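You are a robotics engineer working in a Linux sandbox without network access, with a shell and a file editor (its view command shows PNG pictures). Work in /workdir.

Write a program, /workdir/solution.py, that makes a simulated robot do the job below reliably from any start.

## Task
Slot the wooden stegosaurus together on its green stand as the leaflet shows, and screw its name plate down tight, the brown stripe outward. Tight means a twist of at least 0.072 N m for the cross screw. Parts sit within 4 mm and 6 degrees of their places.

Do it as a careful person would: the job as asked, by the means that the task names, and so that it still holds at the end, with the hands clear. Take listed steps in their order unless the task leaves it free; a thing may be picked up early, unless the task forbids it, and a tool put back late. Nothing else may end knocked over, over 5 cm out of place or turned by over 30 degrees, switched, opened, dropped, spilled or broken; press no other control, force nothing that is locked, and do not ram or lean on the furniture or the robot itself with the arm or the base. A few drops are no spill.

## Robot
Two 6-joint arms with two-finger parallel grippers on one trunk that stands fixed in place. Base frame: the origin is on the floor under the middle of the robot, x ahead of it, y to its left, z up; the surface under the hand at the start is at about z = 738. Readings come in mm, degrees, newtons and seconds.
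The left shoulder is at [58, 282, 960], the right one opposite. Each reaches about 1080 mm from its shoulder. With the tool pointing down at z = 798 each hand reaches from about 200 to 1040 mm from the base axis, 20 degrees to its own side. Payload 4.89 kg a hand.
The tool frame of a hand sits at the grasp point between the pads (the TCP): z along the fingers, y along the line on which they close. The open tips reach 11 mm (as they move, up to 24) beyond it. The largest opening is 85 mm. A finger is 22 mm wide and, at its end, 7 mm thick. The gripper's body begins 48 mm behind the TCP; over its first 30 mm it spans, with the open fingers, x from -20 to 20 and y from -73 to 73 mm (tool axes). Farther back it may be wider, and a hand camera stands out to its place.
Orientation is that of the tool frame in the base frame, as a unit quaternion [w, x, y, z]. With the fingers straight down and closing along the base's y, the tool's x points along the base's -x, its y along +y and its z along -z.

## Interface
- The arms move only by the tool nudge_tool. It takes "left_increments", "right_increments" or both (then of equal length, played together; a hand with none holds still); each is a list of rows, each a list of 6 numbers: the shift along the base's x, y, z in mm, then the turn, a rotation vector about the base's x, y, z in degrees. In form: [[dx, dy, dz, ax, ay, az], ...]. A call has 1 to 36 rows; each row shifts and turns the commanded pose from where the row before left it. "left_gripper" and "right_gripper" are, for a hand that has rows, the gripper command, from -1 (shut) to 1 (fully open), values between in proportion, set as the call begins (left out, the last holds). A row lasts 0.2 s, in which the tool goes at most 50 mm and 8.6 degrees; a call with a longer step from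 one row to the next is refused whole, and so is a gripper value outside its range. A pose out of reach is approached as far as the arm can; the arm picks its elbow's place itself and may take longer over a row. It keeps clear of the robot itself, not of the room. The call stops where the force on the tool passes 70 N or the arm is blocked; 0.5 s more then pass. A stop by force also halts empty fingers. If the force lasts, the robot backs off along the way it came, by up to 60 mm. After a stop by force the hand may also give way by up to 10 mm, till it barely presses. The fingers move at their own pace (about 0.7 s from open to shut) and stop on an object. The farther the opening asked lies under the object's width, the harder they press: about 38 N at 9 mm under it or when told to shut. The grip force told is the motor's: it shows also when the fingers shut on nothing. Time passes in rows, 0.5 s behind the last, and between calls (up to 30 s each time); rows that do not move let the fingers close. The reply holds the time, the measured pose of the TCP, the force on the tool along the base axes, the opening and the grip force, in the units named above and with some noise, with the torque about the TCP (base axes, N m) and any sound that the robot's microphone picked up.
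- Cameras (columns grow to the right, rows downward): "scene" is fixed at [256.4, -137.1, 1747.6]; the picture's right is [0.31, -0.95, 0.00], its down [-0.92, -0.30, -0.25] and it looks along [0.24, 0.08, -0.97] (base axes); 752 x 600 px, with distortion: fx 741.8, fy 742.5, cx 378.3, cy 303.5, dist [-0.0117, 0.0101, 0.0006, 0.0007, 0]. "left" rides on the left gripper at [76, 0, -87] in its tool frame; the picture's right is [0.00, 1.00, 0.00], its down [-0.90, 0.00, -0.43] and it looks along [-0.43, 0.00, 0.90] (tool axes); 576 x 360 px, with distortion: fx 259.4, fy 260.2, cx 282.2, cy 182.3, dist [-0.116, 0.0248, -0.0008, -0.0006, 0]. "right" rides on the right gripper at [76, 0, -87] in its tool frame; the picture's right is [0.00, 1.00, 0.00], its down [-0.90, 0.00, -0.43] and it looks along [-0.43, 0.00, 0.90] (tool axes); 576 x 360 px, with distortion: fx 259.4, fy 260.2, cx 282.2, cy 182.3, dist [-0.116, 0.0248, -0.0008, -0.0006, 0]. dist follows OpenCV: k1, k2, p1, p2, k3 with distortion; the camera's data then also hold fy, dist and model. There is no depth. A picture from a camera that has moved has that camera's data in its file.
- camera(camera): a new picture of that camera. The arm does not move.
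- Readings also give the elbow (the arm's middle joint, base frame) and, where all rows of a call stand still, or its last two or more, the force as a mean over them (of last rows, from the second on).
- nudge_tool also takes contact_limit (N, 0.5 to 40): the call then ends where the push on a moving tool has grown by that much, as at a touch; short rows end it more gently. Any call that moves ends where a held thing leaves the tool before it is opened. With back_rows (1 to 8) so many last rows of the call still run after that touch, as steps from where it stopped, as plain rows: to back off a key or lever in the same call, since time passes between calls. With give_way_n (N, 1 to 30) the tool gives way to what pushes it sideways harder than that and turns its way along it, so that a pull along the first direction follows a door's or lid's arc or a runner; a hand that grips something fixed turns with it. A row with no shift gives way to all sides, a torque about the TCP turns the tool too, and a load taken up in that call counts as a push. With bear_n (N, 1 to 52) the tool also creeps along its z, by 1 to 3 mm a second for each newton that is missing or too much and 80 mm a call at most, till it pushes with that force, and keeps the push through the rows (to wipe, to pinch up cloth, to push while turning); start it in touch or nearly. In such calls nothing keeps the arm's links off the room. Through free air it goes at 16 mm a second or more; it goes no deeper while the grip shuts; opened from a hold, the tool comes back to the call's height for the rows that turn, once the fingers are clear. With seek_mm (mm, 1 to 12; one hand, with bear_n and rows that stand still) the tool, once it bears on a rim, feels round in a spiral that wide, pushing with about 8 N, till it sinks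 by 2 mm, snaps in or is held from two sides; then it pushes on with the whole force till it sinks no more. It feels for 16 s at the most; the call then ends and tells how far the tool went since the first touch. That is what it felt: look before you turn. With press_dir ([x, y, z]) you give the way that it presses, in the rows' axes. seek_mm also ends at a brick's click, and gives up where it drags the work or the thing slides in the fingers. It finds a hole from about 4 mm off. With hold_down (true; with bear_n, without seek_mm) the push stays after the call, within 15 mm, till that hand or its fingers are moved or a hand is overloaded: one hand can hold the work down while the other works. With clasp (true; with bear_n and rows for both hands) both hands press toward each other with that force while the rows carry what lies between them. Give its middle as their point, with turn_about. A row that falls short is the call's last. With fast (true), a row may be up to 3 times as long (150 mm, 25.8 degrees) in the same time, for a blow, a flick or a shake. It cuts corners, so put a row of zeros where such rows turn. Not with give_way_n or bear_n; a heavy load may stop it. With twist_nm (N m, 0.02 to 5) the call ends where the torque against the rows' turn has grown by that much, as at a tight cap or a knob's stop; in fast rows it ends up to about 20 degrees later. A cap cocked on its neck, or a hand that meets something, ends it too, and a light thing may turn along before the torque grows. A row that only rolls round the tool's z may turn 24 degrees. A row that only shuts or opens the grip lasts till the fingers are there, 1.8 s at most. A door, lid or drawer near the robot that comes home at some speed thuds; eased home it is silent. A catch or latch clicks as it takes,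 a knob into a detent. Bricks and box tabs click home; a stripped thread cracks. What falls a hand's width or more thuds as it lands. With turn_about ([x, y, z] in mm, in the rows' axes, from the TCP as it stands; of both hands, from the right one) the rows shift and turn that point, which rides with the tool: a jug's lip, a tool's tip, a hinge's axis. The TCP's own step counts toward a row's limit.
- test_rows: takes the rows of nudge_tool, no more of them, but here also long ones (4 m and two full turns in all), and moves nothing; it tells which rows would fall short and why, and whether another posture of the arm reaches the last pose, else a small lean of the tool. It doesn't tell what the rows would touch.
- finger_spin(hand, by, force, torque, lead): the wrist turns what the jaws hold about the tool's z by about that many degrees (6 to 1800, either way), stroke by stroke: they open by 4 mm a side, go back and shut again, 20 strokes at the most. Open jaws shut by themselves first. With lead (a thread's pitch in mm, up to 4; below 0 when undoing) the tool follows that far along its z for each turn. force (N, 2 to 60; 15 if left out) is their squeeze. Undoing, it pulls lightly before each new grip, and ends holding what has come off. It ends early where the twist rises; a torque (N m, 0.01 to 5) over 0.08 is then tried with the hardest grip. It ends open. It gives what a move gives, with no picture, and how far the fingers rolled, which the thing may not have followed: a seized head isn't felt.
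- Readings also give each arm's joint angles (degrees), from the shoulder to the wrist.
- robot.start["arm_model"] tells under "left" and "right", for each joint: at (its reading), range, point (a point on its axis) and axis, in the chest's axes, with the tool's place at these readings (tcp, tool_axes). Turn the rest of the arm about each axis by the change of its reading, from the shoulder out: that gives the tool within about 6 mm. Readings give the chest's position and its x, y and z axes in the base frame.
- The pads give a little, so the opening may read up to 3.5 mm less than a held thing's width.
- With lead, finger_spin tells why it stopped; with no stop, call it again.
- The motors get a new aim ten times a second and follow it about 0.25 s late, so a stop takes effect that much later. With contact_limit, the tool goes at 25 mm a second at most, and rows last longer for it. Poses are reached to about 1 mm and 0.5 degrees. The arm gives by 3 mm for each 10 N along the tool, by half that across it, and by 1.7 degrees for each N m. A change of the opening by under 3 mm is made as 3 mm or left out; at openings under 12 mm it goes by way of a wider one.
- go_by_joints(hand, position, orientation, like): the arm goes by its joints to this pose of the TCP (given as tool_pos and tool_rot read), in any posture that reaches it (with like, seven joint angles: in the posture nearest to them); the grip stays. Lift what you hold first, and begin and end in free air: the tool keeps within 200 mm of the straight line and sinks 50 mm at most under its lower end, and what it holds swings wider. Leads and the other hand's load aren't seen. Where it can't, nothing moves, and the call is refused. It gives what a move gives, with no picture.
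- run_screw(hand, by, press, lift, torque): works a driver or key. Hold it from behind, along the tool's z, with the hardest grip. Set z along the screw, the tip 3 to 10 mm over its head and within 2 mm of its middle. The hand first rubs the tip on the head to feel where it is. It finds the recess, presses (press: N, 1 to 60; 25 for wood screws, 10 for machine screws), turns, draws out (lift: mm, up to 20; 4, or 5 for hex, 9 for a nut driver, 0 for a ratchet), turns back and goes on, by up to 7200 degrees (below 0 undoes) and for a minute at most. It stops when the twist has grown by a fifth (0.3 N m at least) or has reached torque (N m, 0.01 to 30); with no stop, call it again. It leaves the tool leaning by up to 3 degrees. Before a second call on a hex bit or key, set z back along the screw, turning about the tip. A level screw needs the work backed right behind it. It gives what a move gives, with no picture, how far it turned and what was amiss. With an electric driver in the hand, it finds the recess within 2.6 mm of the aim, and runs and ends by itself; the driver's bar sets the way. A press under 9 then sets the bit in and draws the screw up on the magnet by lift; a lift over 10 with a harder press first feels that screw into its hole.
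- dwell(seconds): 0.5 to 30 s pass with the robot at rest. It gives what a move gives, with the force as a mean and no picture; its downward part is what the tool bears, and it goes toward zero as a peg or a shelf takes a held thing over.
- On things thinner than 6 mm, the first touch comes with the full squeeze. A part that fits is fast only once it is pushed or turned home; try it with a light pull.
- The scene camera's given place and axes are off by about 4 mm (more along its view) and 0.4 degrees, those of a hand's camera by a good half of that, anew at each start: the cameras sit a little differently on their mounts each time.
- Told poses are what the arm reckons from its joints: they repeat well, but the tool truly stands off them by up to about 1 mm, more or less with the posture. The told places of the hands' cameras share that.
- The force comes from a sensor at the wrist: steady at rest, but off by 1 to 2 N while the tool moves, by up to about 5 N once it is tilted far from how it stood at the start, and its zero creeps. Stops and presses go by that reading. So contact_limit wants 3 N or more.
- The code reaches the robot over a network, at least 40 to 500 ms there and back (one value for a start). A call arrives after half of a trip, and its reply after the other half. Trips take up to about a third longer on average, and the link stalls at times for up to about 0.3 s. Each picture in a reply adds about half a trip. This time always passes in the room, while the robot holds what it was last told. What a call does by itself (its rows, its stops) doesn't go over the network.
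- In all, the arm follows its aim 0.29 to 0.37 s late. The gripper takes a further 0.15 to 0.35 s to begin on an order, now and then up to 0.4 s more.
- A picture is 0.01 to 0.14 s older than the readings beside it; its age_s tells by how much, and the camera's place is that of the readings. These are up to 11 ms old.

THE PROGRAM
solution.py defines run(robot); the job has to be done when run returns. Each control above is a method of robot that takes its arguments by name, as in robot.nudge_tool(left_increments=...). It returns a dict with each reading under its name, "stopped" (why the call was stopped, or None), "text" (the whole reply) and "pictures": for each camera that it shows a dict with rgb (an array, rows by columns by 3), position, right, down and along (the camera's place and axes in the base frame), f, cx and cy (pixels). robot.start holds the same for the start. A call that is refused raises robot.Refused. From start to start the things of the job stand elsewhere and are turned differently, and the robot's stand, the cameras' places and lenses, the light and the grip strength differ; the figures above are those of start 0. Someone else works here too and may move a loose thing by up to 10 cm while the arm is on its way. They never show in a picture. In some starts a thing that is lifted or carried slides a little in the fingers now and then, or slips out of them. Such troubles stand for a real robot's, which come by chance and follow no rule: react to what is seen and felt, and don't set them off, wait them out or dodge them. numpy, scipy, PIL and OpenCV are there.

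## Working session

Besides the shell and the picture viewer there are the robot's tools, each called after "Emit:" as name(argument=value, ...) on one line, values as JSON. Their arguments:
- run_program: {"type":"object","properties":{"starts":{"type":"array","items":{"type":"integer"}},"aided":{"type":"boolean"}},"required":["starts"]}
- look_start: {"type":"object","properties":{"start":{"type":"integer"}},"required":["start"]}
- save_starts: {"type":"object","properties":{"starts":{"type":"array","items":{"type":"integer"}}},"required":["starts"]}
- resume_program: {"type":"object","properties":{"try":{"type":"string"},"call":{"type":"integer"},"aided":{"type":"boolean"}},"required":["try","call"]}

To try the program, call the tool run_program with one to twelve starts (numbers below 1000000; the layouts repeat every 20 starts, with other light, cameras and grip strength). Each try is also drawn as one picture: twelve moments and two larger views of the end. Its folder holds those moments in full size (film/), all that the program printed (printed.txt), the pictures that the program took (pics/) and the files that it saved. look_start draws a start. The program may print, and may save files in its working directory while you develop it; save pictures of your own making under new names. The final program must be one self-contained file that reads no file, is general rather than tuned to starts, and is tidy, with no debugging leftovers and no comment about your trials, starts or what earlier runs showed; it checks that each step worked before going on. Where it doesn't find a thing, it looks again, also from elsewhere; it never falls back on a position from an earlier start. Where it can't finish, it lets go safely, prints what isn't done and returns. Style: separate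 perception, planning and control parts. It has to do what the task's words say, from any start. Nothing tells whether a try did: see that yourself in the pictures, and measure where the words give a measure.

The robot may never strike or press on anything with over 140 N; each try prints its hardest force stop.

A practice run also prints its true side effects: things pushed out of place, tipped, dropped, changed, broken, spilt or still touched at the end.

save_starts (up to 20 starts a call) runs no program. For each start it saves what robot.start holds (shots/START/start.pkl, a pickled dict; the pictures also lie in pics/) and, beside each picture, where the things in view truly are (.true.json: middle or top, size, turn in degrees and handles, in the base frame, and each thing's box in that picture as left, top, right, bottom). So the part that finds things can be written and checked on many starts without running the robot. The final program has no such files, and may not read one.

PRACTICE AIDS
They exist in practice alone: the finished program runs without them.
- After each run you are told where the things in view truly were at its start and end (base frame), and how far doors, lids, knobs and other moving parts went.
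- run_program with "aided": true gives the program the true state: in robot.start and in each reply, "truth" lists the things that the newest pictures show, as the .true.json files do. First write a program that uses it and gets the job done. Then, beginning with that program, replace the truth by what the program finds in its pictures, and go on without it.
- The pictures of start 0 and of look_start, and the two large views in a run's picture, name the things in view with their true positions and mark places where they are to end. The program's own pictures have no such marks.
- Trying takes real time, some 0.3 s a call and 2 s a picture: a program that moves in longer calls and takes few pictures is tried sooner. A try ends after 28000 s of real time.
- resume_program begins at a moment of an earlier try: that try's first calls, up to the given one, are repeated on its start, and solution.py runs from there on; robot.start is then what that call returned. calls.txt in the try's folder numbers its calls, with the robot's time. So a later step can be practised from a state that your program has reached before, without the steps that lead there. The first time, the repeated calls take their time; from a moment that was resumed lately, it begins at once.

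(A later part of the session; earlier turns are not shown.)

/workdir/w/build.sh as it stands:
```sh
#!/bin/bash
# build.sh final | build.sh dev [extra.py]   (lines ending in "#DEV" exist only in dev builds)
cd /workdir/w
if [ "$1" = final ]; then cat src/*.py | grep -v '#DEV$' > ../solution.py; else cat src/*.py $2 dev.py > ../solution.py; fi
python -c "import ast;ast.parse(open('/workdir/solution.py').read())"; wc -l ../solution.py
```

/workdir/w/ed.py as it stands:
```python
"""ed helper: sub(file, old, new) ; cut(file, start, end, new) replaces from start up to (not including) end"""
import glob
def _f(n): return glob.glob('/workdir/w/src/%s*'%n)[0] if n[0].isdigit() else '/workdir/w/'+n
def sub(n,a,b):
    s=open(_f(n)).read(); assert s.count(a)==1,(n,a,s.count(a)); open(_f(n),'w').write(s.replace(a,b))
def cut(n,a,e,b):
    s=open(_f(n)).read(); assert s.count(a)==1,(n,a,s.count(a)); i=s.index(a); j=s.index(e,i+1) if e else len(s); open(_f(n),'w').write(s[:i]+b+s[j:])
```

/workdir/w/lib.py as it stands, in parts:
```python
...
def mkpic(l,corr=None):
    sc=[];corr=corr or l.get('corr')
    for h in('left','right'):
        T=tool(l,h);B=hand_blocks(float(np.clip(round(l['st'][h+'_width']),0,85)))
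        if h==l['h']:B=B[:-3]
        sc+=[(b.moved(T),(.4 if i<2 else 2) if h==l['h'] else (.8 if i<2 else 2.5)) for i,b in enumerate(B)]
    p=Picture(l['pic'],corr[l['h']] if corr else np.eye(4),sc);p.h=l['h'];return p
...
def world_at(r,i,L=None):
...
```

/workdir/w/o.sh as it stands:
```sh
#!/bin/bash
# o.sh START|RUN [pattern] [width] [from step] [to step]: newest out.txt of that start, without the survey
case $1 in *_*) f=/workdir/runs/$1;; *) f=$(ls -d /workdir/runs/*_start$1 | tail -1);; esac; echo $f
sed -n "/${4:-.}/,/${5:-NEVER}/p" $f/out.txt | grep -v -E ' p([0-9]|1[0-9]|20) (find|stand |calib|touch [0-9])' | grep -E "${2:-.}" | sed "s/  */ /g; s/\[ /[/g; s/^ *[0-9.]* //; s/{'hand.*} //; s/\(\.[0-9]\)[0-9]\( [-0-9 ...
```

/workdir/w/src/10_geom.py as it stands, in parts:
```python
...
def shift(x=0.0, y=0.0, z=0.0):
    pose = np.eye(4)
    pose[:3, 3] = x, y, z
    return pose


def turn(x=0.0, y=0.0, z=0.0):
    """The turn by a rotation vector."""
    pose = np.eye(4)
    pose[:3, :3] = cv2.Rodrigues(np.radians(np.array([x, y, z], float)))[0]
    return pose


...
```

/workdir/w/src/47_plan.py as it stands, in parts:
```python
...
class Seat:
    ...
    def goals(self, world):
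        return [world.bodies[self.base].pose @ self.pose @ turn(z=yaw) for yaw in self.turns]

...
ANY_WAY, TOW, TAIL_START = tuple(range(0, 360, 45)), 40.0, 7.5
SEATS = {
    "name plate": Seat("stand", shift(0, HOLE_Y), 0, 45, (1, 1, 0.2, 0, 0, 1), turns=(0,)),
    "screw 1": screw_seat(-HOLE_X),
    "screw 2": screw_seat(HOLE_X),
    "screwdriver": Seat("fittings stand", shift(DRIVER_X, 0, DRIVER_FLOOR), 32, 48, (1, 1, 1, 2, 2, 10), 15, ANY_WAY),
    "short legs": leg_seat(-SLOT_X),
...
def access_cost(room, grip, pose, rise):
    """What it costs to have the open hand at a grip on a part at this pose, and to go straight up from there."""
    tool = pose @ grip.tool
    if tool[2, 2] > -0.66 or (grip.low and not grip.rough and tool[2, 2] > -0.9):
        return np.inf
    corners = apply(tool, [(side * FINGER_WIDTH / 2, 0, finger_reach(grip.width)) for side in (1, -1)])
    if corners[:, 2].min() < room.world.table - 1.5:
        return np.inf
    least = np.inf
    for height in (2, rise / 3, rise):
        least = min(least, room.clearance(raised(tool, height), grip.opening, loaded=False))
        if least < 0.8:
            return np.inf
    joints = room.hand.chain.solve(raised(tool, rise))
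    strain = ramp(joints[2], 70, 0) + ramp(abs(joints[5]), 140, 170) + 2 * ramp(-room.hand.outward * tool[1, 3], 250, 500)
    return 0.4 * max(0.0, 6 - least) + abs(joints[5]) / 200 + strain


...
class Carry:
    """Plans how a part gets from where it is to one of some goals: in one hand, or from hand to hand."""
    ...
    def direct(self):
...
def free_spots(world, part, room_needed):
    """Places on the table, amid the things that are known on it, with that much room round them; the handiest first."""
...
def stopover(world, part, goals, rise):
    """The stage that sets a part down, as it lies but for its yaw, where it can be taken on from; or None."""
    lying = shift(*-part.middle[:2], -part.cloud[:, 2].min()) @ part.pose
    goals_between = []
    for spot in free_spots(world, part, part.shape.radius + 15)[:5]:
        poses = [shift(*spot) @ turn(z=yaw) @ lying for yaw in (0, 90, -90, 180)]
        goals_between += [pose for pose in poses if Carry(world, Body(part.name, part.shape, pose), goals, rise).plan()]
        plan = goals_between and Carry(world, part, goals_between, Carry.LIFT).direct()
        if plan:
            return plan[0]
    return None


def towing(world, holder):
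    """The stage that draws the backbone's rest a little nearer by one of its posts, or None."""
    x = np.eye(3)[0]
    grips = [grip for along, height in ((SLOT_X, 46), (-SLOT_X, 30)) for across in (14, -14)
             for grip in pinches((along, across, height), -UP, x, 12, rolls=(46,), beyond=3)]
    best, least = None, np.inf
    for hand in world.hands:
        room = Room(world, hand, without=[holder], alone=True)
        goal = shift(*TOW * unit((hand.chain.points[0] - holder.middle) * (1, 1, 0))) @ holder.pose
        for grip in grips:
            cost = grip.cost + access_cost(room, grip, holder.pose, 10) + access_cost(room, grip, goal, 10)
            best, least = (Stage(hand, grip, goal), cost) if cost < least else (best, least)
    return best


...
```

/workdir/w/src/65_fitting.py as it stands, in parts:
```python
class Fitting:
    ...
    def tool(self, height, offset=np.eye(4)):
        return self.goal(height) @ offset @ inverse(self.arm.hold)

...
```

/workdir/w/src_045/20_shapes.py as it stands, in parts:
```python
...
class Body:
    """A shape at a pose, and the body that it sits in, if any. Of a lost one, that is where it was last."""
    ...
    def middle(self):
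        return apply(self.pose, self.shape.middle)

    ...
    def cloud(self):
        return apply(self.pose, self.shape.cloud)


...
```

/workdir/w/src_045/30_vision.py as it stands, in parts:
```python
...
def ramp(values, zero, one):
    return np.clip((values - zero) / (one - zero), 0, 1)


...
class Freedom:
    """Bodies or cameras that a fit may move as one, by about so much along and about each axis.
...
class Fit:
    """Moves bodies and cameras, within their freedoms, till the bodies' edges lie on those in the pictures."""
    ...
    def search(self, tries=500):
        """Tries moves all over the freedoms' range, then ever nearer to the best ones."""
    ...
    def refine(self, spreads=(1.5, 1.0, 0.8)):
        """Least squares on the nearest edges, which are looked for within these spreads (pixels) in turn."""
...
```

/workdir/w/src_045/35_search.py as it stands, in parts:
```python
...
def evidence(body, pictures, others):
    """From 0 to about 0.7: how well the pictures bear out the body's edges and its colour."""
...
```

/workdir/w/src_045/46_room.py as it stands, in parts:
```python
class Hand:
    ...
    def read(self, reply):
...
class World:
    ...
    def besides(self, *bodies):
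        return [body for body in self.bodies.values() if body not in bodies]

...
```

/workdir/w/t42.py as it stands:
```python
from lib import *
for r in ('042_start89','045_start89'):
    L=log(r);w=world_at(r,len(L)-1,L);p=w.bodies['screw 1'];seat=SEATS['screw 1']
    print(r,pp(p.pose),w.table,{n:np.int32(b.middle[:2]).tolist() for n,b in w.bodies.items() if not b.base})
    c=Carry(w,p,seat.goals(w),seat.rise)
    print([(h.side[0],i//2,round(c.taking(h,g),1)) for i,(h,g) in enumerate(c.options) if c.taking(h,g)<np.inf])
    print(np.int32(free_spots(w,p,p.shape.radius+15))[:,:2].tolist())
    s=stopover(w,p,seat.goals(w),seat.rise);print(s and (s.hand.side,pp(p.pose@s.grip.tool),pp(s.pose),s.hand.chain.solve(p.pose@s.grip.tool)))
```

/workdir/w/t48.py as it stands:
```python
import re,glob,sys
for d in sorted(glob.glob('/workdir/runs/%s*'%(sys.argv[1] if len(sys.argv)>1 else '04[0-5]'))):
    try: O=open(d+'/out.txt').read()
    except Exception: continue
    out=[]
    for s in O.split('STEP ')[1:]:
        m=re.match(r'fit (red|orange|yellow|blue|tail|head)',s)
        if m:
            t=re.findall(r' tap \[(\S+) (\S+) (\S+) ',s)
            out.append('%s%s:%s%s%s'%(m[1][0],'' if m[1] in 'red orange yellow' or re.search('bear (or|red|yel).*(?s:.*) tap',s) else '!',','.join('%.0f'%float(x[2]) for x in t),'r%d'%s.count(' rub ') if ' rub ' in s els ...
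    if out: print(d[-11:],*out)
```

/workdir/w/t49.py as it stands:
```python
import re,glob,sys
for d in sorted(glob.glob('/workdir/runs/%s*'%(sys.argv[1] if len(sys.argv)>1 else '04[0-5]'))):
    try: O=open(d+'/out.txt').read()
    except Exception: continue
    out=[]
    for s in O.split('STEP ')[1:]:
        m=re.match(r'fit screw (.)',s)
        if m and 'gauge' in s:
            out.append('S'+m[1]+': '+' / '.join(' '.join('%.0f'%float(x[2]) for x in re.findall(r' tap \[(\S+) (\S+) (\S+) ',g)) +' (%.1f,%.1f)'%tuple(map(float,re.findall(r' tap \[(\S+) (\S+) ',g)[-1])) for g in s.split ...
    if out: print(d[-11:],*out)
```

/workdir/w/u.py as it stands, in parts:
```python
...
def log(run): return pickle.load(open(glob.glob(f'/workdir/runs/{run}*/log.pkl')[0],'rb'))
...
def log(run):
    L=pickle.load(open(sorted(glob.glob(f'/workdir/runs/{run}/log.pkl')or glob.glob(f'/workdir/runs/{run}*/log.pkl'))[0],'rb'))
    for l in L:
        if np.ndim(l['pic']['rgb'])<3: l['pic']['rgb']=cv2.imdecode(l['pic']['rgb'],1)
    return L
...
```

```bash
cd /workdir/w; python - <<'EOF'
from ed import *
cut('47','''    goals_between = []
''','''

def towing''','''    poses = (shift(*spot) @ turn(z=yaw) @ lying for spot in free_spots(world, part, part.shape.radius + 15)[:5] for yaw in ANY_WAY)
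    handy = (pose for pose in poses if Carry(world, Body(part.name, part.shape, pose), goals, rise).plan())
    goals_between = list(itertools.islice(handy, 8))
    plan = goals_between and Carry(world, part, goals_between, Carry.LIFT).direct()
    return plan[0] if plan else None
''')
EOF
./build.sh dev; time python t42.py | grep right; grep -n "def stopover" -A12 src/47_plan.py
```

```text
3089 ../solution.py
('right', '[227.05 -323.82 755.91 | 180.00 42.00 91.89]', '[491.47 30.87 731.75 | -0.00 -78.00 151.89]', array([ 31.81,  17.56, 154.53, 147.9 , 125.44, 127.76]))
286:def stopover(world, part, goals, rise):
287-    """The stage that sets a part down, as it lies but for its yaw, where it can be taken on from; or None."""
288-    lying = shift(*-part.middle[:2], -part.cloud[:, 2].min()) @ part.pose
289-    poses = (shift(*spot) @ turn(z=yaw) @ lying for spot in free_spots(world, part, part.shape.radius + 15)[:5] for yaw in ANY_WAY)
290-    handy = (pose for pose in poses if Carry(world, Body(part.name, part.shape, pose), goals, rise).plan())
291-    goals_between = list(itertools.islice(handy, 8))
292-    plan = goals_between and Carry(world, part, goals_between, Carry.LIFT).direct()
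293-    return plan[0] if plan else None
294-
295-
296-def towing(world, holder):
297-    """The stage that draws the backbone's rest a little nearer by one of its posts, or None."""
298-    x = np.eye(3)[0]
real	1m0.371s
user	1m0.425s
sys	0m0.084s
```

```bash
cd /workdir/w; cat > t42.py <<'EOF'
from lib import *
for r in ('045_start89',):
    L=log(r);w=world_at(r,len(L)-1,L);p=w.bodies['screw 1'];seat=SEATS['screw 1']
    lying = shift(*-p.middle[:2], -p.cloud[:, 2].min()) @ p.pose
    for spot in free_spots(w,p,p.shape.radius+15)[:2]:
      for yaw in ANY_WAY:
        g=shift(*spot)@turn(z=yaw)@lying;c=Carry(w,p,[g],40)
        print(np.int32(spot),yaw,bool(Carry(w,Body(p.name,p.shape,g),seat.goals(w),seat.rise).plan()),[(h.side[0],i//2,round(float(q.cost+c.taking(h,q)),1),round(float(c.putting(h,q)[0]),1)) for i,(h,q) in enumerate(c.options) if c.taking(h,q)<np.inf])
EOF
python t42.py
```

```text
[498  27 729] 0 True [('l', 73, 7.9, inf), ('r', 73, 6.4, inf), ('l', 76, 6.9, inf), ('r', 76, 6.8, inf)]
[498  27 729] 45 True [('l', 73, 7.9, inf), ('r', 73, 6.4, inf), ('l', 76, 6.9, inf), ('r', 76, 6.8, inf)]
[498  27 729] 90 True [('l', 73, 7.9, 2.2), ('r', 73, 6.4, 1.6), ('l', 76, 6.9, 1.1), ('r', 76, 6.8, 1.1)]
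[498  27 729] 135 False [('l', 73, 7.9, 0.5), ('r', 73, 6.4, inf), ('l', 76, 6.9, 0.4), ('r', 76, 6.8, 0.0)]
[498  27 729] 180 True [('l', 73, 7.9, inf), ('r', 73, 6.4, inf), ('l', 76, 6.9, inf), ('r', 76, 6.8, inf)]
[498  27 729] 225 True [('l', 73, 7.9, inf), ('r', 73, 6.4, inf), ('l', 76, 6.9, inf), ('r', 76, 6.8, inf)]
[498  27 729] 270 True [('l', 73, 7.9, inf), ('r', 73, 6.4, inf), ('l', 76, 6.9, inf), ('r', 76, 6.8, inf)]
[498  27 729] 315 True [('l', 73, 7.9, inf), ('r', 73, 6.4, inf), ('l', 76, 6.9, inf), ('r', 76, 6.8, inf)]
[437  11 729] 0 True [('l', 73, 7.9, inf), ('r', 73, 6.4, inf), ('l', 76, 6.9, inf), ('r', 76, 6.8, inf)]
[437  11 729] 45 True [('l', 73, 7.9, inf), ('r', 73, 6.4, inf), ('l', 76, 6.9, inf), ('r', 76, 6.8, inf)]
[437  11 729] 90 True [('l', 73, 7.9, 1.0), ('r', 73, 6.4, 0.7), ('l', 76, 6.9, 0.2), ('r', 76, 6.8, 0.2)]
[437  11 729] 135 True [('l', 73, 7.9, 0.4), ('r', 73, 6.4, inf), ('l', 76, 6.9, 0.5), ('r', 76, 6.8, 0.0)]
[437  11 729] 180 True [('l', 73, 7.9, 0.2), ('r', 73, 6.4, 0.6), ('l', 76, 6.9, 0.7), ('r', 76, 6.8, 0.3)]
[437  11 729] 225 True [('l', 73, 7.9, 0.0), ('r', 73, 6.4, 0.3), ('l', 76, 6.9, inf), ('r', 76, 6.8, 1.8)]
[437  11 729] 270 True [('l', 73, 7.9, 0.1), ('r', 73, 6.4, 0.1), ('l', 76, 6.9, inf), ('r', 76, 6.8, inf)]
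[437  11 729] 315 True [('l', 73, 7.9, inf), ('r', 73, 6.4, inf), ('l', 76, 6.9, inf), ('r', 76, 6.8, inf)]
```

```bash
cd /workdir/w; python - <<'EOF'
from ed import *
sub('47','2 * ramp(-room.hand.outward * tool[1, 3], 250, 500)','3 * ramp(-room.hand.outward * tool[1, 3], 220, 450)')
sub('47','islice(handy, 8)','islice(handy, 14)')
EOF
./build.sh dev; rm -rf src_047; cp -r src src_047
```

```text
3089 ../solution.py
```

Emit:
run_program(starts=[89,80,81,83,84,85], aided=true)

```text
start 89: the program ran to its end; ended at 1745 s after 580 calls; force stops 1, the hardest at 70 N; side effects: none; picture: runs/047_start89/film.png
truly, at the start (base frame, mm): dinosaur stand middle [427.0, -128.0, 738.0], turned -97.0 degrees; short leg frame middle [460.0, -380.0, 776.0], turned -23.0 degrees; tall leg frame middle [478.0, 115.0, 785.0], turned 0.0 degrees; red rib middle [386.0, 115.0, 773.0], turned 0.0 degrees; orange rib middle [417.0, -362.0, 783.0], turned -23.0 degrees; yellow rib middle [432.0, 115.0, 779.0], turned 0.0 degrees; blue rib middle [340.0, 114.0, 766.0], turned 0.0 degrees; tail spike piece middle [375.0, -344.0, 758.0], turned -23.0 degrees; dinosaur backbone middle [559.0, -116.0, 782.0], turned -91.0 degrees; dinosaur head middle [268.0, -7.0, 742.0], turned -158.0 degrees; name plate middle [320.0, -144.0, 752.0], turned -96.0 degrees; cross screw middle [229.0, -329.0, 734.0], turned 107.0 degrees; cross screw middle [432.0, 6.0, 734.0], turned 11.0 degrees; stegosaurus leaflet middle [775.0, -203.0, 863.0], turned -92.0 degrees; red round brick middle [520.0, 287.0, 742.0], turned 83.0 degrees; purple two-by-two brick middle [523.0, 349.0, 742.0], turned -93.0 degrees
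truly, at the end (base frame, mm): dinosaur stand middle [419.0, -133.0, 738.0], turned -101.0 degrees; short leg frame middle [450.0, -74.0, 776.0], turned -101.0 degrees; tall leg frame middle [426.0, -199.0, 785.0], turned -101.0 degrees; red rib middle [445.0, -105.0, 836.0], turned -101.0 degrees; orange rib middle [438.0, -137.0, 843.0], turned -100.0 degrees; yellow rib middle [432.0, -168.0, 844.0], turned -101.0 degrees; blue rib middle [419.0, -231.0, 828.0], turned -102.0 degrees; tail spike piece middle [412.0, -264.0, 824.0], turned -101.0 degrees; dinosaur backbone middle [435.0, -150.0, 818.0], turned -101.0 degrees; dinosaur head middle [465.0, 0.0, 819.0], turned -101.0 degrees; name plate middle [378.0, -124.0, 748.0], turned -101.0 degrees; cross screw middle [384.0, -87.0, 746.0], turned -70.0 degrees; cross screw middle [370.0, -162.0, 746.0], turned 28.0 degrees; stubby screwdriver middle [299.0, -347.0, 782.0], turned 108.0 degrees; pink two-by-three brick middle [383.0, 413.0, 742.0], turned -95.0 degrees; yellow two-by-three building plate middle [450.0, 411.0, 735.0], turned -94.0 degrees
All done.

start 80: the program ran to its end; ended at 1676 s after 591 calls; force stops 0; side effects: none; picture: runs/047_start80/film.png
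truly, at the start (base frame, mm): dinosaur stand middle [522.0, -134.0, 741.0], turned -91.0 degrees; short leg frame middle [594.0, -404.0, 779.0], turned -22.0 degrees; tall leg frame middle [511.0, 207.0, 787.0], turned 43.0 degrees; red rib middle [444.0, 144.0, 776.0], turned 43.0 degrees; orange rib middle [551.0, -387.0, 786.0], turned -22.0 degrees; yellow rib middle [477.0, 175.0, 781.0], turned 43.0 degrees; blue rib middle [410.0, 112.0, 769.0], turned 43.0 degrees; tail spike piece middle [508.0, -370.0, 761.0], turned -22.0 degrees; dinosaur backbone middle [643.0, -106.0, 785.0], turned -81.0 degrees; dinosaur head middle [603.0, 96.0, 744.0], turned -165.0 degrees; name plate middle [378.0, -76.0, 755.0], turned -81.0 degrees; cross screw middle [322.0, -94.0, 736.0], turned -156.0 degrees; cross screw middle [325.0, -3.0, 736.0], turned 136.0 degrees; backbone rest middle [641.0, -92.0, 763.0], turned -81.0 degrees; stegosaurus leaflet middle [789.0, 31.0, 865.0], turned -82.0 degrees; slotted stand middle [551.0, -387.0, 740.0], turned -112.0 degrees
truly, at the end (base frame, mm): dinosaur stand middle [514.0, -143.0, 741.0], turned -91.0 degrees; short leg frame middle [534.0, -79.0, 779.0], turned -91.0 degrees; tall leg frame middle [532.0, -207.0, 787.0], turned 89.0 degrees; red rib middle [534.0, -111.0, 839.0], turned 89.0 degrees; orange rib middle [533.0, -143.0, 846.0], turned -91.0 degrees; yellow rib middle [533.0, -175.0, 846.0], turned 89.0 degrees; blue rib middle [531.0, -239.0, 831.0], turned -91.0 degrees; tail spike piece middle [531.0, -273.0, 827.0], turned -91.0 degrees; dinosaur backbone middle [533.0, -157.0, 821.0], turned -91.0 degrees; dinosaur head middle [536.0, -4.0, 822.0], turned -91.0 degrees; name plate middle [472.0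, -142.0, 751.0], turned -91.0 degrees; cross screw middle [470.0, -180.0, 749.0], turned -54.0 degrees; cross screw middle [472.0, -104.0, 749.0], turned -58.0 degrees; yellow two-by-two sloped brick middle [479.0, 469.0, 744.0], turned 96.0 degrees; yellow two-by-three building plate middle [401.0, 448.0, 738.0], turned -80.0 degrees; purple two-by-two brick middle [488.0, 405.0, 744.0], turned -79.0 degrees
All done.

start 81: the program ran to its end; ended at 1949 s after 681 calls; force stops 0; side effects: none; picture: runs/047_start81/film.png
truly, at the start (base frame, mm): dinosaur stand middle [545.0, 63.0, 743.0], turned -83.0 degrees; short leg frame middle [631.0, -146.0, 781.0], turned 14.0 degrees; tall leg frame middle [599.0, 319.0, 790.0], turned 4.0 degrees; red rib middle [507.0, 312.0, 778.0], turned 4.0 degrees; orange rib middle [586.0, -157.0, 788.0], turned 14.0 degrees; yellow rib middle [553.0, 316.0, 784.0], turned 4.0 degrees; blue rib middle [461.0, 309.0, 771.0], turned 4.0 degrees; tail spike piece middle [541.0, -168.0, 763.0], turned 14.0 degrees; dinosaur backbone middle [680.0, 134.0, 787.0], turned -84.0 degrees; dinosaur head middle [489.0, 221.0, 747.0], turned -4.0 degrees; name plate middle [406.0, 87.0, 757.0], turned -75.0 degrees; cross screw middle [631.0, 89.0, 739.0], turned 32.0 degrees; cross screw middle [750.0, 36.0, 739.0], turned 136.0 degrees; stubby screwdriver middle [459.0, -110.0, 788.0], turned 101.0 degrees; slotted stand middle [586.0, -157.0, 742.0], turned -76.0 degrees; fittings stand middle [432.0, -6.0, 753.0], turned -75.0 degrees
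truly, at the end (base frame, mm): dinosaur stand middle [537.0, 56.0, 743.0], turned -80.0 degrees; short leg frame middle [545.0, 122.0, 781.0], turned 100.0 degrees; tall leg frame middle [567.0, -4.0, 790.0], turned 99.0 degrees; red rib middle [551.0, 90.0, 841.0], turned 100.0 degrees; orange rib middle [556.0, 59.0, 848.0], turned 99.0 degrees; yellow rib middle [562.0, 27.0, 849.0], turned -81.0 degrees; blue rib middle [572.0, -36.0, 833.0], turned -80.0 degrees; tail spike piece middle [578.0, -69.0, 830.0], turned 100.0 degrees; dinosaur backbone middle [558.0, 46.0, 823.0], turned -80.0 degrees; dinosaur head middle [533.0, 196.0, 824.0], turned -80.0 degrees; name plate middle [495.0, 48.0, 753.0], turned -81.0 degrees; cross screw middle [488.0, 86.0, 751.0], turned 22.0 degrees; cross screw middle [501.0, 11.0, 751.0], turned -49.0 degrees; white two-by-three brick middle [453.0, 551.0, 747.0], turned -82.0 degrees; red round brick middle [540.0, 526.0, 747.0], turned 98.0 degrees; purple two-by-two brick middle [528.0, 587.0, 747.0], turned -79.0 degrees
All done.

start 83: the program ran to its end; ended at 348 s after 173 calls; force stops 0; side effects: none; picture: runs/047_start83/film.png
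truly, at the start (base frame, mm): dinosaur stand middle [773.0, -34.0, 743.0], turned -80.0 degrees; short leg frame middle [730.0, -266.0, 781.0], turned 39.0 degrees; tall leg frame middle [819.0, 213.0, 790.0], turned -20.0 degrees; red rib middle [732.0, 244.0, 778.0], turned -20.0 degrees; orange rib middle [694.0, -295.0, 788.0], turned 39.0 degrees; yellow rib middle [775.0, 229.0, 784.0], turned -20.0 degrees; blue rib middle [689.0, 260.0, 771.0], turned -20.0 degrees; tail spike piece middle [658.0, -324.0, 763.0], turned 39.0 degrees; dinosaur backbone middle [916.0, 21.0, 787.0], turned -81.0 degrees; dinosaur head middle [766.0, 126.0, 747.0], turned -170.0 degrees; name plate middle [622.0, 58.0, 757.0], turned -88.0 degrees; cross screw middle [681.0, -113.0, 739.0], turned 151.0 degrees; cross screw middle [849.0, -272.0, 739.0], turned 171.0 degrees; white two-by-three brick middle [733.0, 443.0, 747.0], turned -88.0 degrees; red round brick middle [817.0, 409.0, 747.0], turned 92.0 degrees; pink two-by-three brick middle [662.0, 514.0, 747.0], turned -87.0 degrees
truly, at the end (base frame, mm): dinosaur stand middle [773.0, -34.0, 743.0], turned -80.0 degrees; short leg frame middle [730.0, -266.0, 781.0], turned 39.0 degrees; tall leg frame middle [819.0, 213.0, 790.0], turned -20.0 degrees; red rib middle [732.0, 244.0, 778.0], turned -20.0 degrees; orange rib middle [694.0, -295.0, 788.0], turned 39.0 degrees; yellow rib middle [775.0, 229.0, 784.0], turned -20.0 degrees; blue rib middle [689.0, 260.0, 771.0], turned -20.0 degrees; tail spike piece middle [658.0, -324.0, 763.0], turned 39.0 degrees; dinosaur backbone middle [916.0, 21.0, 787.0], turned -81.0 degrees; dinosaur head middle [766.0, 126.0, 747.0], turned -170.0 degrees; name plate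 middle [733.0, -41.0, 753.0], turned -80.0 degrees; cross screw middle [681.0, -113.0, 739.0], turned 151.0 degrees; cross screw middle [849.0, -272.0, 739.0], turned 171.0 degrees; pink two-by-three brick middle [662.0, 514.0, 747.0], turned -87.0 degrees; white two-by-three brick middle [733.0, 443.0, 747.0], turned -88.0 degrees
Couldn't fit the name plate: the name plate doesn't sit right.
Not done: fit name plate

start 84: the program ran to its end; ended at 1563 s after 550 calls; force stops 0; side effects: none; picture: runs/047_start84/film.png
truly, at the start (base frame, mm): dinosaur stand middle [611.0, -16.0, 739.0], turned -103.0 degrees; short leg frame middle [506.0, -256.0, 777.0], turned -13.0 degrees; tall leg frame middle [607.0, 153.0, 785.0], turned -25.0 degrees; red rib middle [523.0, 192.0, 774.0], turned -25.0 degrees; orange rib middle [462.0, -246.0, 784.0], turned -13.0 degrees; yellow rib middle [565.0, 173.0, 779.0], turned -25.0 degrees; blue rib middle [482.0, 211.0, 767.0], turned -25.0 degrees; tail spike piece middle [417.0, -236.0, 759.0], turned -13.0 degrees; dinosaur backbone middle [738.0, -55.0, 783.0], turned -101.0 degrees; dinosaur head middle [570.0, 300.0, 742.0], turned 131.0 degrees; name plate middle [492.0, 60.0, 753.0], turned -109.0 degrees; cross screw middle [617.0, 305.0, 734.0], turned -177.0 degrees; cross screw middle [687.0, -309.0, 734.0], turned 76.0 degrees; red round brick middle [743.0, 429.0, 742.0], turned 79.0 degrees; white two-by-three brick middle [669.0, 481.0, 742.0], turned -101.0 degrees; stubby screwdriver middle [424.0, -132.0, 783.0], turned 67.0 degrees
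truly, at the end (base frame, mm): dinosaur stand middle [603.0, -30.0, 739.0], turned -103.0 degrees; short leg frame middle [636.0, 28.0, 777.0], turned -103.0 degrees; tall leg frame middle [607.0, -96.0, 785.0], turned -103.0 degrees; red rib middle [629.0, -3.0, 837.0], turned -103.0 degrees; orange rib middle [621.0, -34.0, 844.0], turned -103.0 degrees; yellow rib middle [614.0, -65.0, 844.0], turned -102.0 degrees; blue rib middle [599.0, -127.0, 829.0], turned -103.0 degrees; tail spike piece middle [591.0, -160.0, 825.0], turned -104.0 degrees; dinosaur backbone middle [618.0, -47.0, 819.0], turned -103.0 degrees; dinosaur head middle [653.0, 102.0, 820.0], turned -103.0 degrees; name plate middle [561.0, -20.0, 749.0], turned -103.0 degrees; cross screw middle [569.0, 17.0, 747.0], turned 18.0 degrees; cross screw middle [552.0, -57.0, 747.0], turned -33.0 degrees; corrugated card middle [501.0, -482.0, 745.0], turned -99.0 degrees; daisy blotter middle [590.0, -496.0, 744.0], turned -99.0 degrees; drying rest middle [590.0, -496.0, 737.0], turned -99.0 degrees
All done.

start 85: the program ran to its end; ended at 1684 s after 586 calls; force stops 0; side effects: none; picture: runs/047_start85/film.png
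truly, at the start (base frame, mm): dinosaur stand middle [734.0, -125.0, 757.0], turned -70.0 degrees; short leg frame middle [924.0, -342.0, 795.0], turned 0.0 degrees; tall leg frame middle [819.0, 176.0, 803.0], turned 17.0 degrees; red rib middle [731.0, 149.0, 792.0], turned 17.0 degrees; orange rib middle [878.0, -343.0, 802.0], turned 0.0 degrees; yellow rib middle [775.0, 163.0, 797.0], turned 17.0 degrees; blue rib middle [687.0, 136.0, 785.0], turned 17.0 degrees; tail spike piece middle [832.0, -343.0, 777.0], turned 0.0 degrees; dinosaur backbone middle [871.0, -109.0, 801.0], turned -80.0 degrees; dinosaur head middle [807.0, 75.0, 760.0], turned 82.0 degrees; name plate middle [595.0, -55.0, 771.0], turned -86.0 degrees; cross screw middle [733.0, 35.0, 752.0], turned 103.0 degrees; cross screw middle [553.0, 10.0, 752.0], turned -123.0 degrees; stubby screwdriver middle [608.0, -259.0, 801.0], turned 90.0 degrees; fittings stand middle [602.0, -151.0, 767.0], turned -86.0 degrees; white two-by-three brick middle [601.0, 342.0, 760.0], turned -78.0 degrees
truly, at the end (base frame, mm): dinosaur stand middle [727.0, -130.0, 757.0], turned -72.0 degrees; short leg frame middle [726.0, -63.0, 795.0], turned 108.0 degrees; tall leg frame middle [765.0, -185.0, 803.0], turned 107.0 degrees; red rib middle [736.0, -93.0, 855.0], turned -72.0 degrees; orange rib middle [745.0, -123.0, 862.0], turned 108.0 degrees; yellow rib middle [755.0, -154.0, 862.0], turned -72.0 degrees; blue rib middle [775.0, -215.0, 847.0], turned -72.0 degrees; tail spike piece middle [785.0, -247.0, 843.0], turned 108.0 degrees; dinosaur backbone middle [749.0, -136.0, 837.0], turned -72.0 degrees; dinosaur head middle [702.0, 9.0, 838.0], turned -72.0 degrees; name plate middle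 [687.0, -143.0, 767.0], turned -73.0 degrees; cross screw middle [675.0, -107.0, 765.0], turned 22.0 degrees; cross screw middle [698.0, -179.0, 765.0], turned 20.0 degrees; pink two-by-three brick middle [519.0, 400.0, 760.0], turned -77.0 degrees; yellow two-by-three building plate middle [584.0, 419.0, 754.0], turned -76.0 degrees; white two-by-three brick middle [601.0, 342.0, 760.0], turned -78.0 degrees
All done.
```

```bash
cd /workdir/w; ./o.sh 83 "STEP|plan|grasp|sighted|lined|laid|seated|TRUTH|TROUBLE|low" 190 "STEP fit name"; grep -B3 "passed its limit" ../runs/047_start89/calls.log | cut -c1-220;  grep -B3 -A3 "passed its limit" ../runs/047_start89/out.txt | cut -c1-160; python t48.py 047; python t49.py 047; grep TROUBLE ../runs/047*/out.txt | grep -v start83 | cut -c1-150
```

```text
/workdir/runs/047_start83
c56 p20 STEP fit name plate
c56 p20 plan name plate right [0.0 0.0 24.0 | 180.0 0.0 0.0] 0.00
c59 p21 TRUTH ame plate [622 58 757] y-88 t0 rel[-117. -133. 6.]
c65 p21 grasp name plate 21.9 22 [-0.3 0. -0.3]
c69 p22 sighted [0.2 0.3 -0.1 | 0.0 0.3 0.0] [0.3 0.5]
c71 p23 sighted [-0.0 -0.3 0.0 | -0.0 0.4 -0.0] [0.4 0.6]
c77 p23 lined 4 [-0.0 0.4 3.0 | 0.1 -0.2 0.3] [-0.3 0.4 -0.1]
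c78 p23 laid [-0.0 0.5 0.7 | 0.0 -0.1 0.3] [-0.4 0. -0.3]
c81 p24 seated name plate 0.49 [0.2 0.8 0.0 | 0.0 0.0 0.1]
c81 p24 TRUTH ame plate [732 -41 753] y-80 t0 rel[-0. -42. 2.]
c81 p24 TROUBLE the name plate isn't where it was
c82 p24 STEP fit name plate
c88 p27 TRUTH ame plate [732 -41 753] y-80 t0 rel[-0. -42. 2.]
c88 p27 plan name plate left [0.0 0.0 24.0 | 180.0 0.0 180.0] 0.00
c92 p28 TRUTH ame plate [732 -41 753] y-80 t0 rel[-0. -42. 2.]
c95 p28 low -0.84
c98 p28 grasp name plate 21.9 22 [-0.1 0.3 0.2]
c102 p29 sighted [-0.6 -0.3 0.0 | -0.0 0.6 -0.3] [0.5 0.6]
c104 p30 sighted [0.1 0.3 -0.0 | 0.0 -0.1 0.0] [0.5 0.5]
c108 p30 lined 2 [0.0 0.3 3.0 | 0.0 -0.0 0.3] [0.7 -0.1 0.1]
c109 p30 laid [-0.1 0.5 1.5 | 0.0 -0.0 0.3] [0.5 0.3 1.3]
c112 p31 seated name plate 0.61 [-0.6 1.8 0.0 | 0.0 0.0 0.6]
c112 p31 TRUTH ame plate [733 -40 753] y-80 t0 rel[-1. -40. 2.]
c112 p31 TROUBLE the name plate doesn't sit right
c114 p31 STEP fit name plate
c114 p31 plan name plate right [0.0 0.0 24.0 | 180.0 0.0 180.0] 0.00
c118 p32 TRUTH ame plate [733 -40 753] y-80 t0 rel[-1. -40. 2.]
c121 p32 low -1.48
c124 p32 grasp name plate 21.9 22 [0.1 -0.4 0.7]
c128 p33 sighted [-1.0 -0.4 0.1 | 0.0 0.6 -0.0] [0.5 0.5]
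c130 p34 sighted [0.0 -0.1 0.2 | -0.0 -0.3 0.0] [0.5 0.5]
c136 p34 lined 4 [-0.0 -1.0 2.3 | -0.3 0.0 0.1] [0.2 0.3 -0.2]
c137 p34 laid [0.0 -0.7 1.6 | -0.3 0.0 0.0] [0.3 -0.2 1.6]
c140 p35 seated name plate 0.49 [1.7 -1.7 0.0 | 0.0 0.0 -0.1]
c140 p35 TRUTH ame plate [730 -44 753] y-80 t0 rel[2. -44. 2.]
c140 p35 TROUBLE the name plate isn't where it was
c142 p35 STEP fit name plate
c148 p38 TRUTH ame plate [730 -44 753] y-80 t0 rel[2. -44. 2.]
c148 p38 plan name plate left [0.0 0.0 24.0 | 180.0 0.0 180.0] 0.00
c152 p39 TRUTH ame plate [730 -44 753] y-80 t0 rel[2. -44. 2.]
c155 p39 low -0.55
c158 p39 grasp name plate 21.9 22 [-0.5 -0.5 0.5]
c162 p40 sighted [0.1 -0.4 0.5 | -0.0 0.7 -0.4] [0.5 0.6 ]
c164 p41 sighted [0.1 0.4 -0.1 | 0.0 0.0 0.0] [0.6 0.5]
c166 p41 lined 0 [0.2 0.0 3.3 | 0.2 -0.0 0.1] [0.3 -0.1 0.1]
c167 p41 laid [0.4 -0.1 1.8 | 0.2 -0.0 0.1] [0.5 -0.5 0.5]
c170 p42 seated name plate 0.61 [0.3 1.4 0.0 | 0.0 0.0 0.4]
c170 p42 TRUTH ame plate [733 -41 753] y-80 t0 rel[-0. -41. 2.]
c170 p42 TROUBLE the name plate doesn't sit right
c98 nudge_tool right {'right_increments': [0.1, -0.1, -26.4, 0.0, -0.0, -0.0, 10], 'contact_limit': 4.0} [228.0, -323.1, 758.7] [-0.6, 1.4, 0.7] [-0.06, -0.06, 0.06] 24.7 None None
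c99 nudge_tool right {'right_increments': [0.1, -0.1, -7.3, 0.0, -0.0, -0.0, 9], 'contact_limit': 3.0} [228.1, -322.8, 755.3] [-0.2, 0.9, 0.8] [-0.03, -0.04, 0.05] 24.7 stopped in row 7 (right hand): the force on the too
c100 nudge_tool right {'right_increments': [0.1, -0.2, 1.5, 0.0, -0.1, -0.0, 1]} [228.0, -322.8, 756.4] [0.1, 0.5, 0.6] [0.03, 0.02, -0.01] 24.7 None None
c101 nudge_tool right {'right_increments': [0.0, 0.0, 0.0, 0.0, 0.0, 0.0, 1], 'right_gripper': -1.0} [227.7, -323.2, 758.8] [-0.8, 1.0, -0.1] [-0.11, -0.09, 0.08] 3.6 stopped in row 1 (right hand): the force on the tool 
 245.8 c96 p30 hover screw 1 0.45 [233.59 -322.81 731.39 | -0.00 -77.99 54.71] [-0.02 -0.19 0.10 | 1.58 0.00 0.34]
 245.8 c96 p30    TRUTH oss screw [ 229 -329  734] y107 t78 rel[ 224. -172.  -12.]; oss screw [432   6 734] y11 t78 rel[-134.  -11.  -12.]
 252.9 c99 p30 low -0.58
 255.6 c101 p30    > nudge_tool {'right_gripper': -1.0} ['stopped in row 1 (right hand): the force on the tool passed its limit at 70 N (the readings are from a
 255.6 c101 p30 grasp screw 1 3.60 12.00 [-0.8  1.  -0.1]
 313.2 c122 p36 screw [356.53  16.17 732.97] 0.68 [351.69 22.19 731.32 | 0.00 -78.00 129.17]
 313.2 c122 p36    TRUTH oss screw [357  16 734] y80 t78 rel[-134.  -87.  -12.]; oss screw [432   6 734] y11 t78 rel[-134.  -11.  -12.]
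047_start80 r:6 o:4 y:5 b:9 t:9 h:2
047_start81 r:11r1 o:10 y:5 b:5 t:6 h:8,8,9,2
047_start84 r:6 o:5 y:5 b:5 t:8 h!: h:2
047_start85 r:4 o:6 y:6 b:6 t:10s2 h:2
047_start89 r:5 o:4 y:4 b:11s2 t:13s2 h:1
047_start80 S1: 3 3 3 2 3 3 -0 (0.9,-0.4) S2: 2 -0 (-0.8,0.3)
047_start81 S1: 3 2 -0 (-0.0,0.4) S2: -0 (-0.3,0.7)
047_start84 S1: -0 (-0.5,-0.9) S2: -0 (-1.2,1.1)
047_start85 S1: 3 3 -0 (0.1,-0.0) S2: -0 (0.9,0.1)
047_start89 S1: 7 7 7 -0 (0.8,0.3) S2: -0 (0.1,0.3)
../runs/047_start81/out.txt: 175.6 c82 p24 TROUBLE the name plate isn't where it was
../runs/047_start81/out.txt: 299.4 c116 p37 TROUBLE the screw 1 isn't where it was
../runs/047_start81/out.txt: 436.9 c160 p50 TROUBLE no hand can take the screw 1 there
../runs/047_start84/out.txt:1366.4 c474 p127 TROUBLE the head isn't where it was
../runs/047_start84/out.txt:1540.5 c542 p148 TROUBLE the orange rib isn't where it was
```

```bash
cd /workdir/w; python - <<'EOF'
import re,glob,sys
for d in sorted(glob.glob('/workdir/runs/039*')+glob.glob('/workdir/runs/04*')):
    try: O=open(d+'/out.txt').read()
    except Exception: continue
    o=[]
    for m in re.finditer(r'plan name plate (.)\w+ .* (\S+)\] \S+\n(?s:.*?) laid \[(\S+) (\S+) (\S+) .*\n.*seated name plate (\S+) \[(\S+) (\S+)',O):
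        o.append('%s%s z%.1f e%s d(%.1f %.1f)'%(m[1],m[2][:-3],float(m[5]),m[6],float(m[7])-float(m[3]),float(m[8])-float(m[4])))
    if o: print(d[-11:],*o,sep=' | ')
EOF
sed -n '/^def evidence/,/^def /p' src/30_vision.py src/35_search.py;  sed -n '/^def fit_root/,/^def sight_in/p' src/35_search.py; grep -n "LIKELY.*=" src/*.py | head -2
```

```text
039_start60 | l180 z2.2 e0.59 d(1.3 0.0)
039_start61 | l180 z1.6 e0.61 d(0.8 0.3)
039_start62 | l180 z1.0 e0.66 d(0.7 -0.1)
039_start63 | r0 z1.4 e0.65 d(0.1 0.1)
039_start64 | r0 z1.4 e0.57 d(-0.5 -0.2)
039_start69 | r0 z0.5 e0.48 d(-0.2 0.2)
040_start61 | l180 z1.8 e0.62 d(0.6 0.1)
040_start62 | l180 z1.0 e0.64 d(0.4 -0.3)
040_start65 | l180 z2.2 e0.51 d(0.4 0.2)
040_start67 | r0 z0.7 e0.48 d(0.4 0.5) | l180 z1.3 e0.68 d(0.0 0.7)
040_start68 | r0 z2.2 e0.59 d(-0.2 0.2)
040_start69 | r0 z0.7 e0.50 d(-0.0 0.1)
042_start70 | r0 z2.9 e0.55 d(-0.9 0.3)
042_start71 | l180 z1.8 e0.67 d(0.0 0.1)
042_start72 | r0 z1.1 e0.63 d(-0.5 0.2)
042_start82 | l180 z1.8 e0.69 d(0.2 0.2)
042_start87 | r0 z1.5 e0.27 d(-0.1 -0.0)
042_start89 | l180 z1.4 e0.59 d(-0.6 0.3) | r0 z1.0 e0.63 d(-0.8 0.9) | l180 z2.0 e0.58 d(0.5 -0.5) | r180 z2.0 e0.63 d(-0.1 0.6)
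44_start107 | r0 z1.3 e0.68 d(-0.4 0.4) | l180 z1.5 e0.48 d(-0.1 0.0)
44_start109 | r0 z2.0 e0.53 d(-0.6 -0.0)
044_start73 | r0 z1.3 e0.69 d(-0.6 -0.1)
044_start74 | l180 z1.0 e0.63 d(0.4 0.1)
044_start75 | l180 z1.5 e0.67 d(0.2 -0.1)
044_start76 | l180 z2.0 e0.69 d(0.4 0.2)
45_start107 | r0 z1.4 e0.68 d(-0.4 -0.1)
045_start66 | l180 z1.3 e0.67 d(0.5 0.3)
045_start78 | l180 z1.2 e0.69 d(0.2 -0.1)
045_start79 | l180 z1.2 e0.63 d(0.6 -0.2)
045_start89 | l180 z1.3 e0.56 d(0.4 0.2)
047_start80 | l180 z1.9 e0.63 d(0.6 0.3)
047_start81 | l180 z1.9 e0.50 d(1.0 0.2)
047_start83 | r0 z0.7 e0.49 d(0.3 0.2) | l180 z1.6 e0.61 d(-0.5 1.2) | r180 z1.7 e0.49 d(1.8 -0.9) | l180 z1.8 e0.61 d(-0.1 1.6)
047_start84 | r0 z0.9 e0.58 d(0.0 0.2)
047_start85 | l180 z2.3 e0.65 d(0.6 0.3)
047_start89 | l180 z3.1 e0.58 d(0.8 -0.1)
def evidence(body, pictures, others):
    """From 0 to about 0.7: how well the pictures bear out the body's edges and its colour."""
    shape, score = body.shape, agreement(body, pictures, others)
    if shape is SHAPES["screw"] and body.pose[2, 2] < 0.3:
        return score * min(2.0, prominence(body, pictures, [other for other in others if other is not body]))
    if not shape.colour or not score:
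        return score
    skin = shape.faces if shape.tinted.all() else shape.points[shape.tinted]
    points, within = (apply(body.pose, p) for p in (skin, np.clip(skin, shape.box.low + 1.5, shape.box.high - 1.5)))
    tints = [sample(p.tint(shape.colour), p.project(within)[None])[0, p.shows(points, {body, *others})] for p in pictures]
    return score * float(ramp(np.concatenate(tints + [[0]]).mean(), 0.08, 0.4))


def likeliest(name, guesses, pictures, others, spread=(3, 3, 0.5, 0, 0, 4)):
def fit_root(root, own, watching, world):
    """Fits a body that stands on the table, as a hand's own pictures have it; gives the freedoms left."""
    pictures, group, others = own + watching, world.group(root), world.besides()
    height = resting_poses(root.name, world.table, False)[0][2, 3]
    world.move(root, frame([*root.pose[:2, 3], height], UP, root.pose[:3, 1]))
    for scale in (1, 2.5):
        Fit([root], pictures, [Freedom(group, scale * np.array([2, 2, 0.3, 0, 0, 1]))], others).search().refine((1.5,))
        if evidence(root, pictures, others) > SURE:
            break
    freedoms = [Freedom(group, (1.5, 1.5, 1, 0.2, 0.2, 0.7))] + [Freedom([p], (1, 1, 1, 0.3, 0.3, 0.3)) for p in watching]
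    Fit([root], pictures, freedoms, others).refine((2, 1.2))
    return freedoms


def fit_play(part, pictures, world):
    """Fits a part within the play that it has in its seat, be it home or not, and gives that freedom."""
    seat, group, others = SEATS[part.name], world.group(part), world.besides()
    play, home = Freedom(group, seat.play, shift(z=seat.joint)), seat.nearest(world, part)
    starts = [home, part.pose] + [raised(home, height) for height in np.arange(3, seat.bite + 1, 3)]
    if part.name == "backbone":
        starts += [home @ about((side * SLOT_X, 0, seat.joint), turn(y=side * angle)) for angle in (1.5, 3, 5) for side in (1, -1)]
    trials = []
    for pose in starts:
        world.move(part, pose)
        Fit([part], pictures, [play], others).search().refine((1.2,))
        trials.append((evidence(part, pictures, others) - 0.025 * bool(trials), part.pose))
        if trials[-1][0] > CLEAR:
            break
    world.move(part, max(trials, key=lambda trial: trial[0])[1])
    return play


def sight_in(hand, own, watching, root, loose, world):
src/35_search.py:8:LIKELY, SURE, CLEAR = 0.24, 0.38, 0.6
```

```bash
cd /workdir/w; grep -n "PROOF" src_03*/65* src_04[04]/65* | grep -v "self.PROOF"; cat > t51.py <<'EOF'
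from lib import *
import re
for d in sorted(glob.glob('/workdir/runs/039*')+glob.glob('/workdir/runs/04[0257]*')):
    r=d.split('/')[-1]
    try: O=open(d+'/out.txt').read();L=log(r)
    except Exception: continue
    m=re.search(r' p(\d+) seated name plate (\S+)',O)
    if not m: continue
    i=int(m[1])-1;w=world_at(r,i+1,L);P=[mkpic(L[i])];p=w.bodies['name plate'];s=w.bodies['stand'];o=[float(m[2])]
    g=SEATS['name plate'].goals(w)[0]
    for T,Q in ((g,P),(g@turn(z=180),P),(g@shift(z=4)@turn(y=180),P),(g,[mkpic(L[12])]),(g,[mkpic(L[11])])):
        p.pose=T;Fit([p],Q,[Freedom([p],SEATS['name plate'].play)],w.besides()).search().refine((1.2,));o.append(evidence(p,Q,w.besides()))
    print(r,np.round(o,2))
EOF
python t51.py; sed -n '/^def name_plate\|^def plate/,/^def /p' src/20_shapes.py; sed -n 245,258p src/20_shapes.py;  python z.py 3 "83:23,30,34:name plate:80" "042_start87:23:name plate:80" "039_start69:23:name plate:80" "81:23:name plate:80"
```

```text
src_038/65_fitting.py:7:    PROOF = LIKELY
src_038/65_fitting.py:321:    PROOF = 0.5
src_040/65_fitting.py:7:    PROOF, FINGER_ROOM = LIKELY, 13.0
src_040/65_fitting.py:332:    PROOF = 0.5
src_044/65_fitting.py:7:    PROOF, FINGER_ROOM = LIKELY, 13.0
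src_044/65_fitting.py:340:    PROOF = 0.5
039_start60 [0.59 0.59 0.34 0.54 0.   0.  ]
039_start61 [0.61 0.61 0.32 0.56 0.   0.  ]
039_start62 [0.66 0.66 0.39 0.62 0.   0.  ]
039_start63 [0.65 0.65 0.41 0.61 0.   0.  ]
039_start64 [0.57 0.57 0.37 0.49 0.   0.  ]
039_start69 [0.48 0.48 0.33 0.42 0.   0.  ]
040_start61 [0.62 0.62 0.33 0.57 0.   0.  ]
040_start62 [0.64 0.64 0.36 0.6  0.   0.  ]
040_start65 [0.51 0.51 0.31 0.45 0.   0.  ]
040_start67 [0.48 0.45 0.24 0.38 0.   0.  ]
040_start68 [0.59 0.59 0.33 0.55 0.   0.  ]
040_start69 [0.5  0.47 0.37 0.42 0.   0.  ]
042_start70 [0.55 0.55 0.31 0.51 0.   0.  ]
042_start71 [0.67 0.67 0.42 0.65 0.   0.  ]
042_start72 [0.63 0.63 0.37 0.59 0.   0.  ]
042_start82 [0.69 0.69 0.37 0.68 0.   0.  ]
042_start87 [0.27 0.27 0.38 0.23 0.   0.  ]
042_start89 [0.59 0.55 0.32 0.48 0.   0.  ]
045_start107 [0.68 0.68 0.45 0.65 0.   0.  ]
045_start66 [0.67 0.67 0.34 0.66 0.   0.  ]
045_start78 [0.69 0.69 0.45 0.68 0.   0.  ]
045_start79 [0.63 0.63 0.39 0.59 0.   0.  ]
045_start89 [0.56 0.56 0.29 0.49 0.   0.  ]
047_start80 [0.63 0.63 0.36 0.58 0.   0.  ]
047_start81 [0.5  0.5  0.32 0.44 0.   0.  ]
047_start83 [0.49 0.49 0.27 0.43 0.   0.  ]
047_start84 [0.58 0.58 0.39 0.51 0.   0.  ]
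047_start85 [0.65 0.65 0.39 0.63 0.   0.  ]
047_start89 [0.58 0.58 0.34 0.51 0.   0.  ]
def plate_shape():
    """Of the thin plate, only the face that is turned to the camera shows clear edges."""
    shape, loops = Shape("cream"), [rectangle(96, 22), *[circle(5.5, x) for x in (-HOLE_X, HOLE_X)]]
    shape.blocks = Shape().prism(loops[0], 0, PLATE_HEIGHT, holes=loops[1:]).blocks
    for loop in loops:
        shape.mark(loop, PLATE_HEIGHT).mark(loop, 0, turn(x=180))
    return shape.mark(rectangle(92, 4, 0, -STRIPE_Y), PLATE_HEIGHT).done()


SCREW_LENGTH, SHANK_LENGTH, SHANK, SCREW_HEAD, THREAD_DEPTH, THREAD_PITCH = 16.0, 12.0, 4.0, 9.0, 5.0, 0.8
LYING_HEIGHT, DRIVER_LENGTH = 3.3, 96.0


def screw_shape():
        shape.mark(rectangle(5.5, 55, side * SLOT_X, SLOT_Y), 0).mark(circle(5.5, side * HOLE_X, HOLE_Y), 0)
    return shape.done()


def plate_shape():
    """Of the thin plate, only the face that is turned to the camera shows clear edges."""
    shape, loops = Shape("cream"), [rectangle(96, 22), *[circle(5.5, x) for x in (-HOLE_X, HOLE_X)]]
    shape.blocks = Shape().prism(loops[0], 0, PLATE_HEIGHT, holes=loops[1:]).blocks
    for loop in loops:
        shape.mark(loop, PLATE_HEIGHT).mark(loop, 0, turn(x=180))
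    return shape.mark(rectangle(92, 4, 0, -STRIPE_Y), PLATE_HEIGHT).done()


SCREW_LENGTH, SHANK_LENGTH, SHANK, SCREW_HEAD, THREAD_DEPTH, THREAD_PITCH = 16.0, 12.0, 4.0, 9.0, 5.0, 0.8
```

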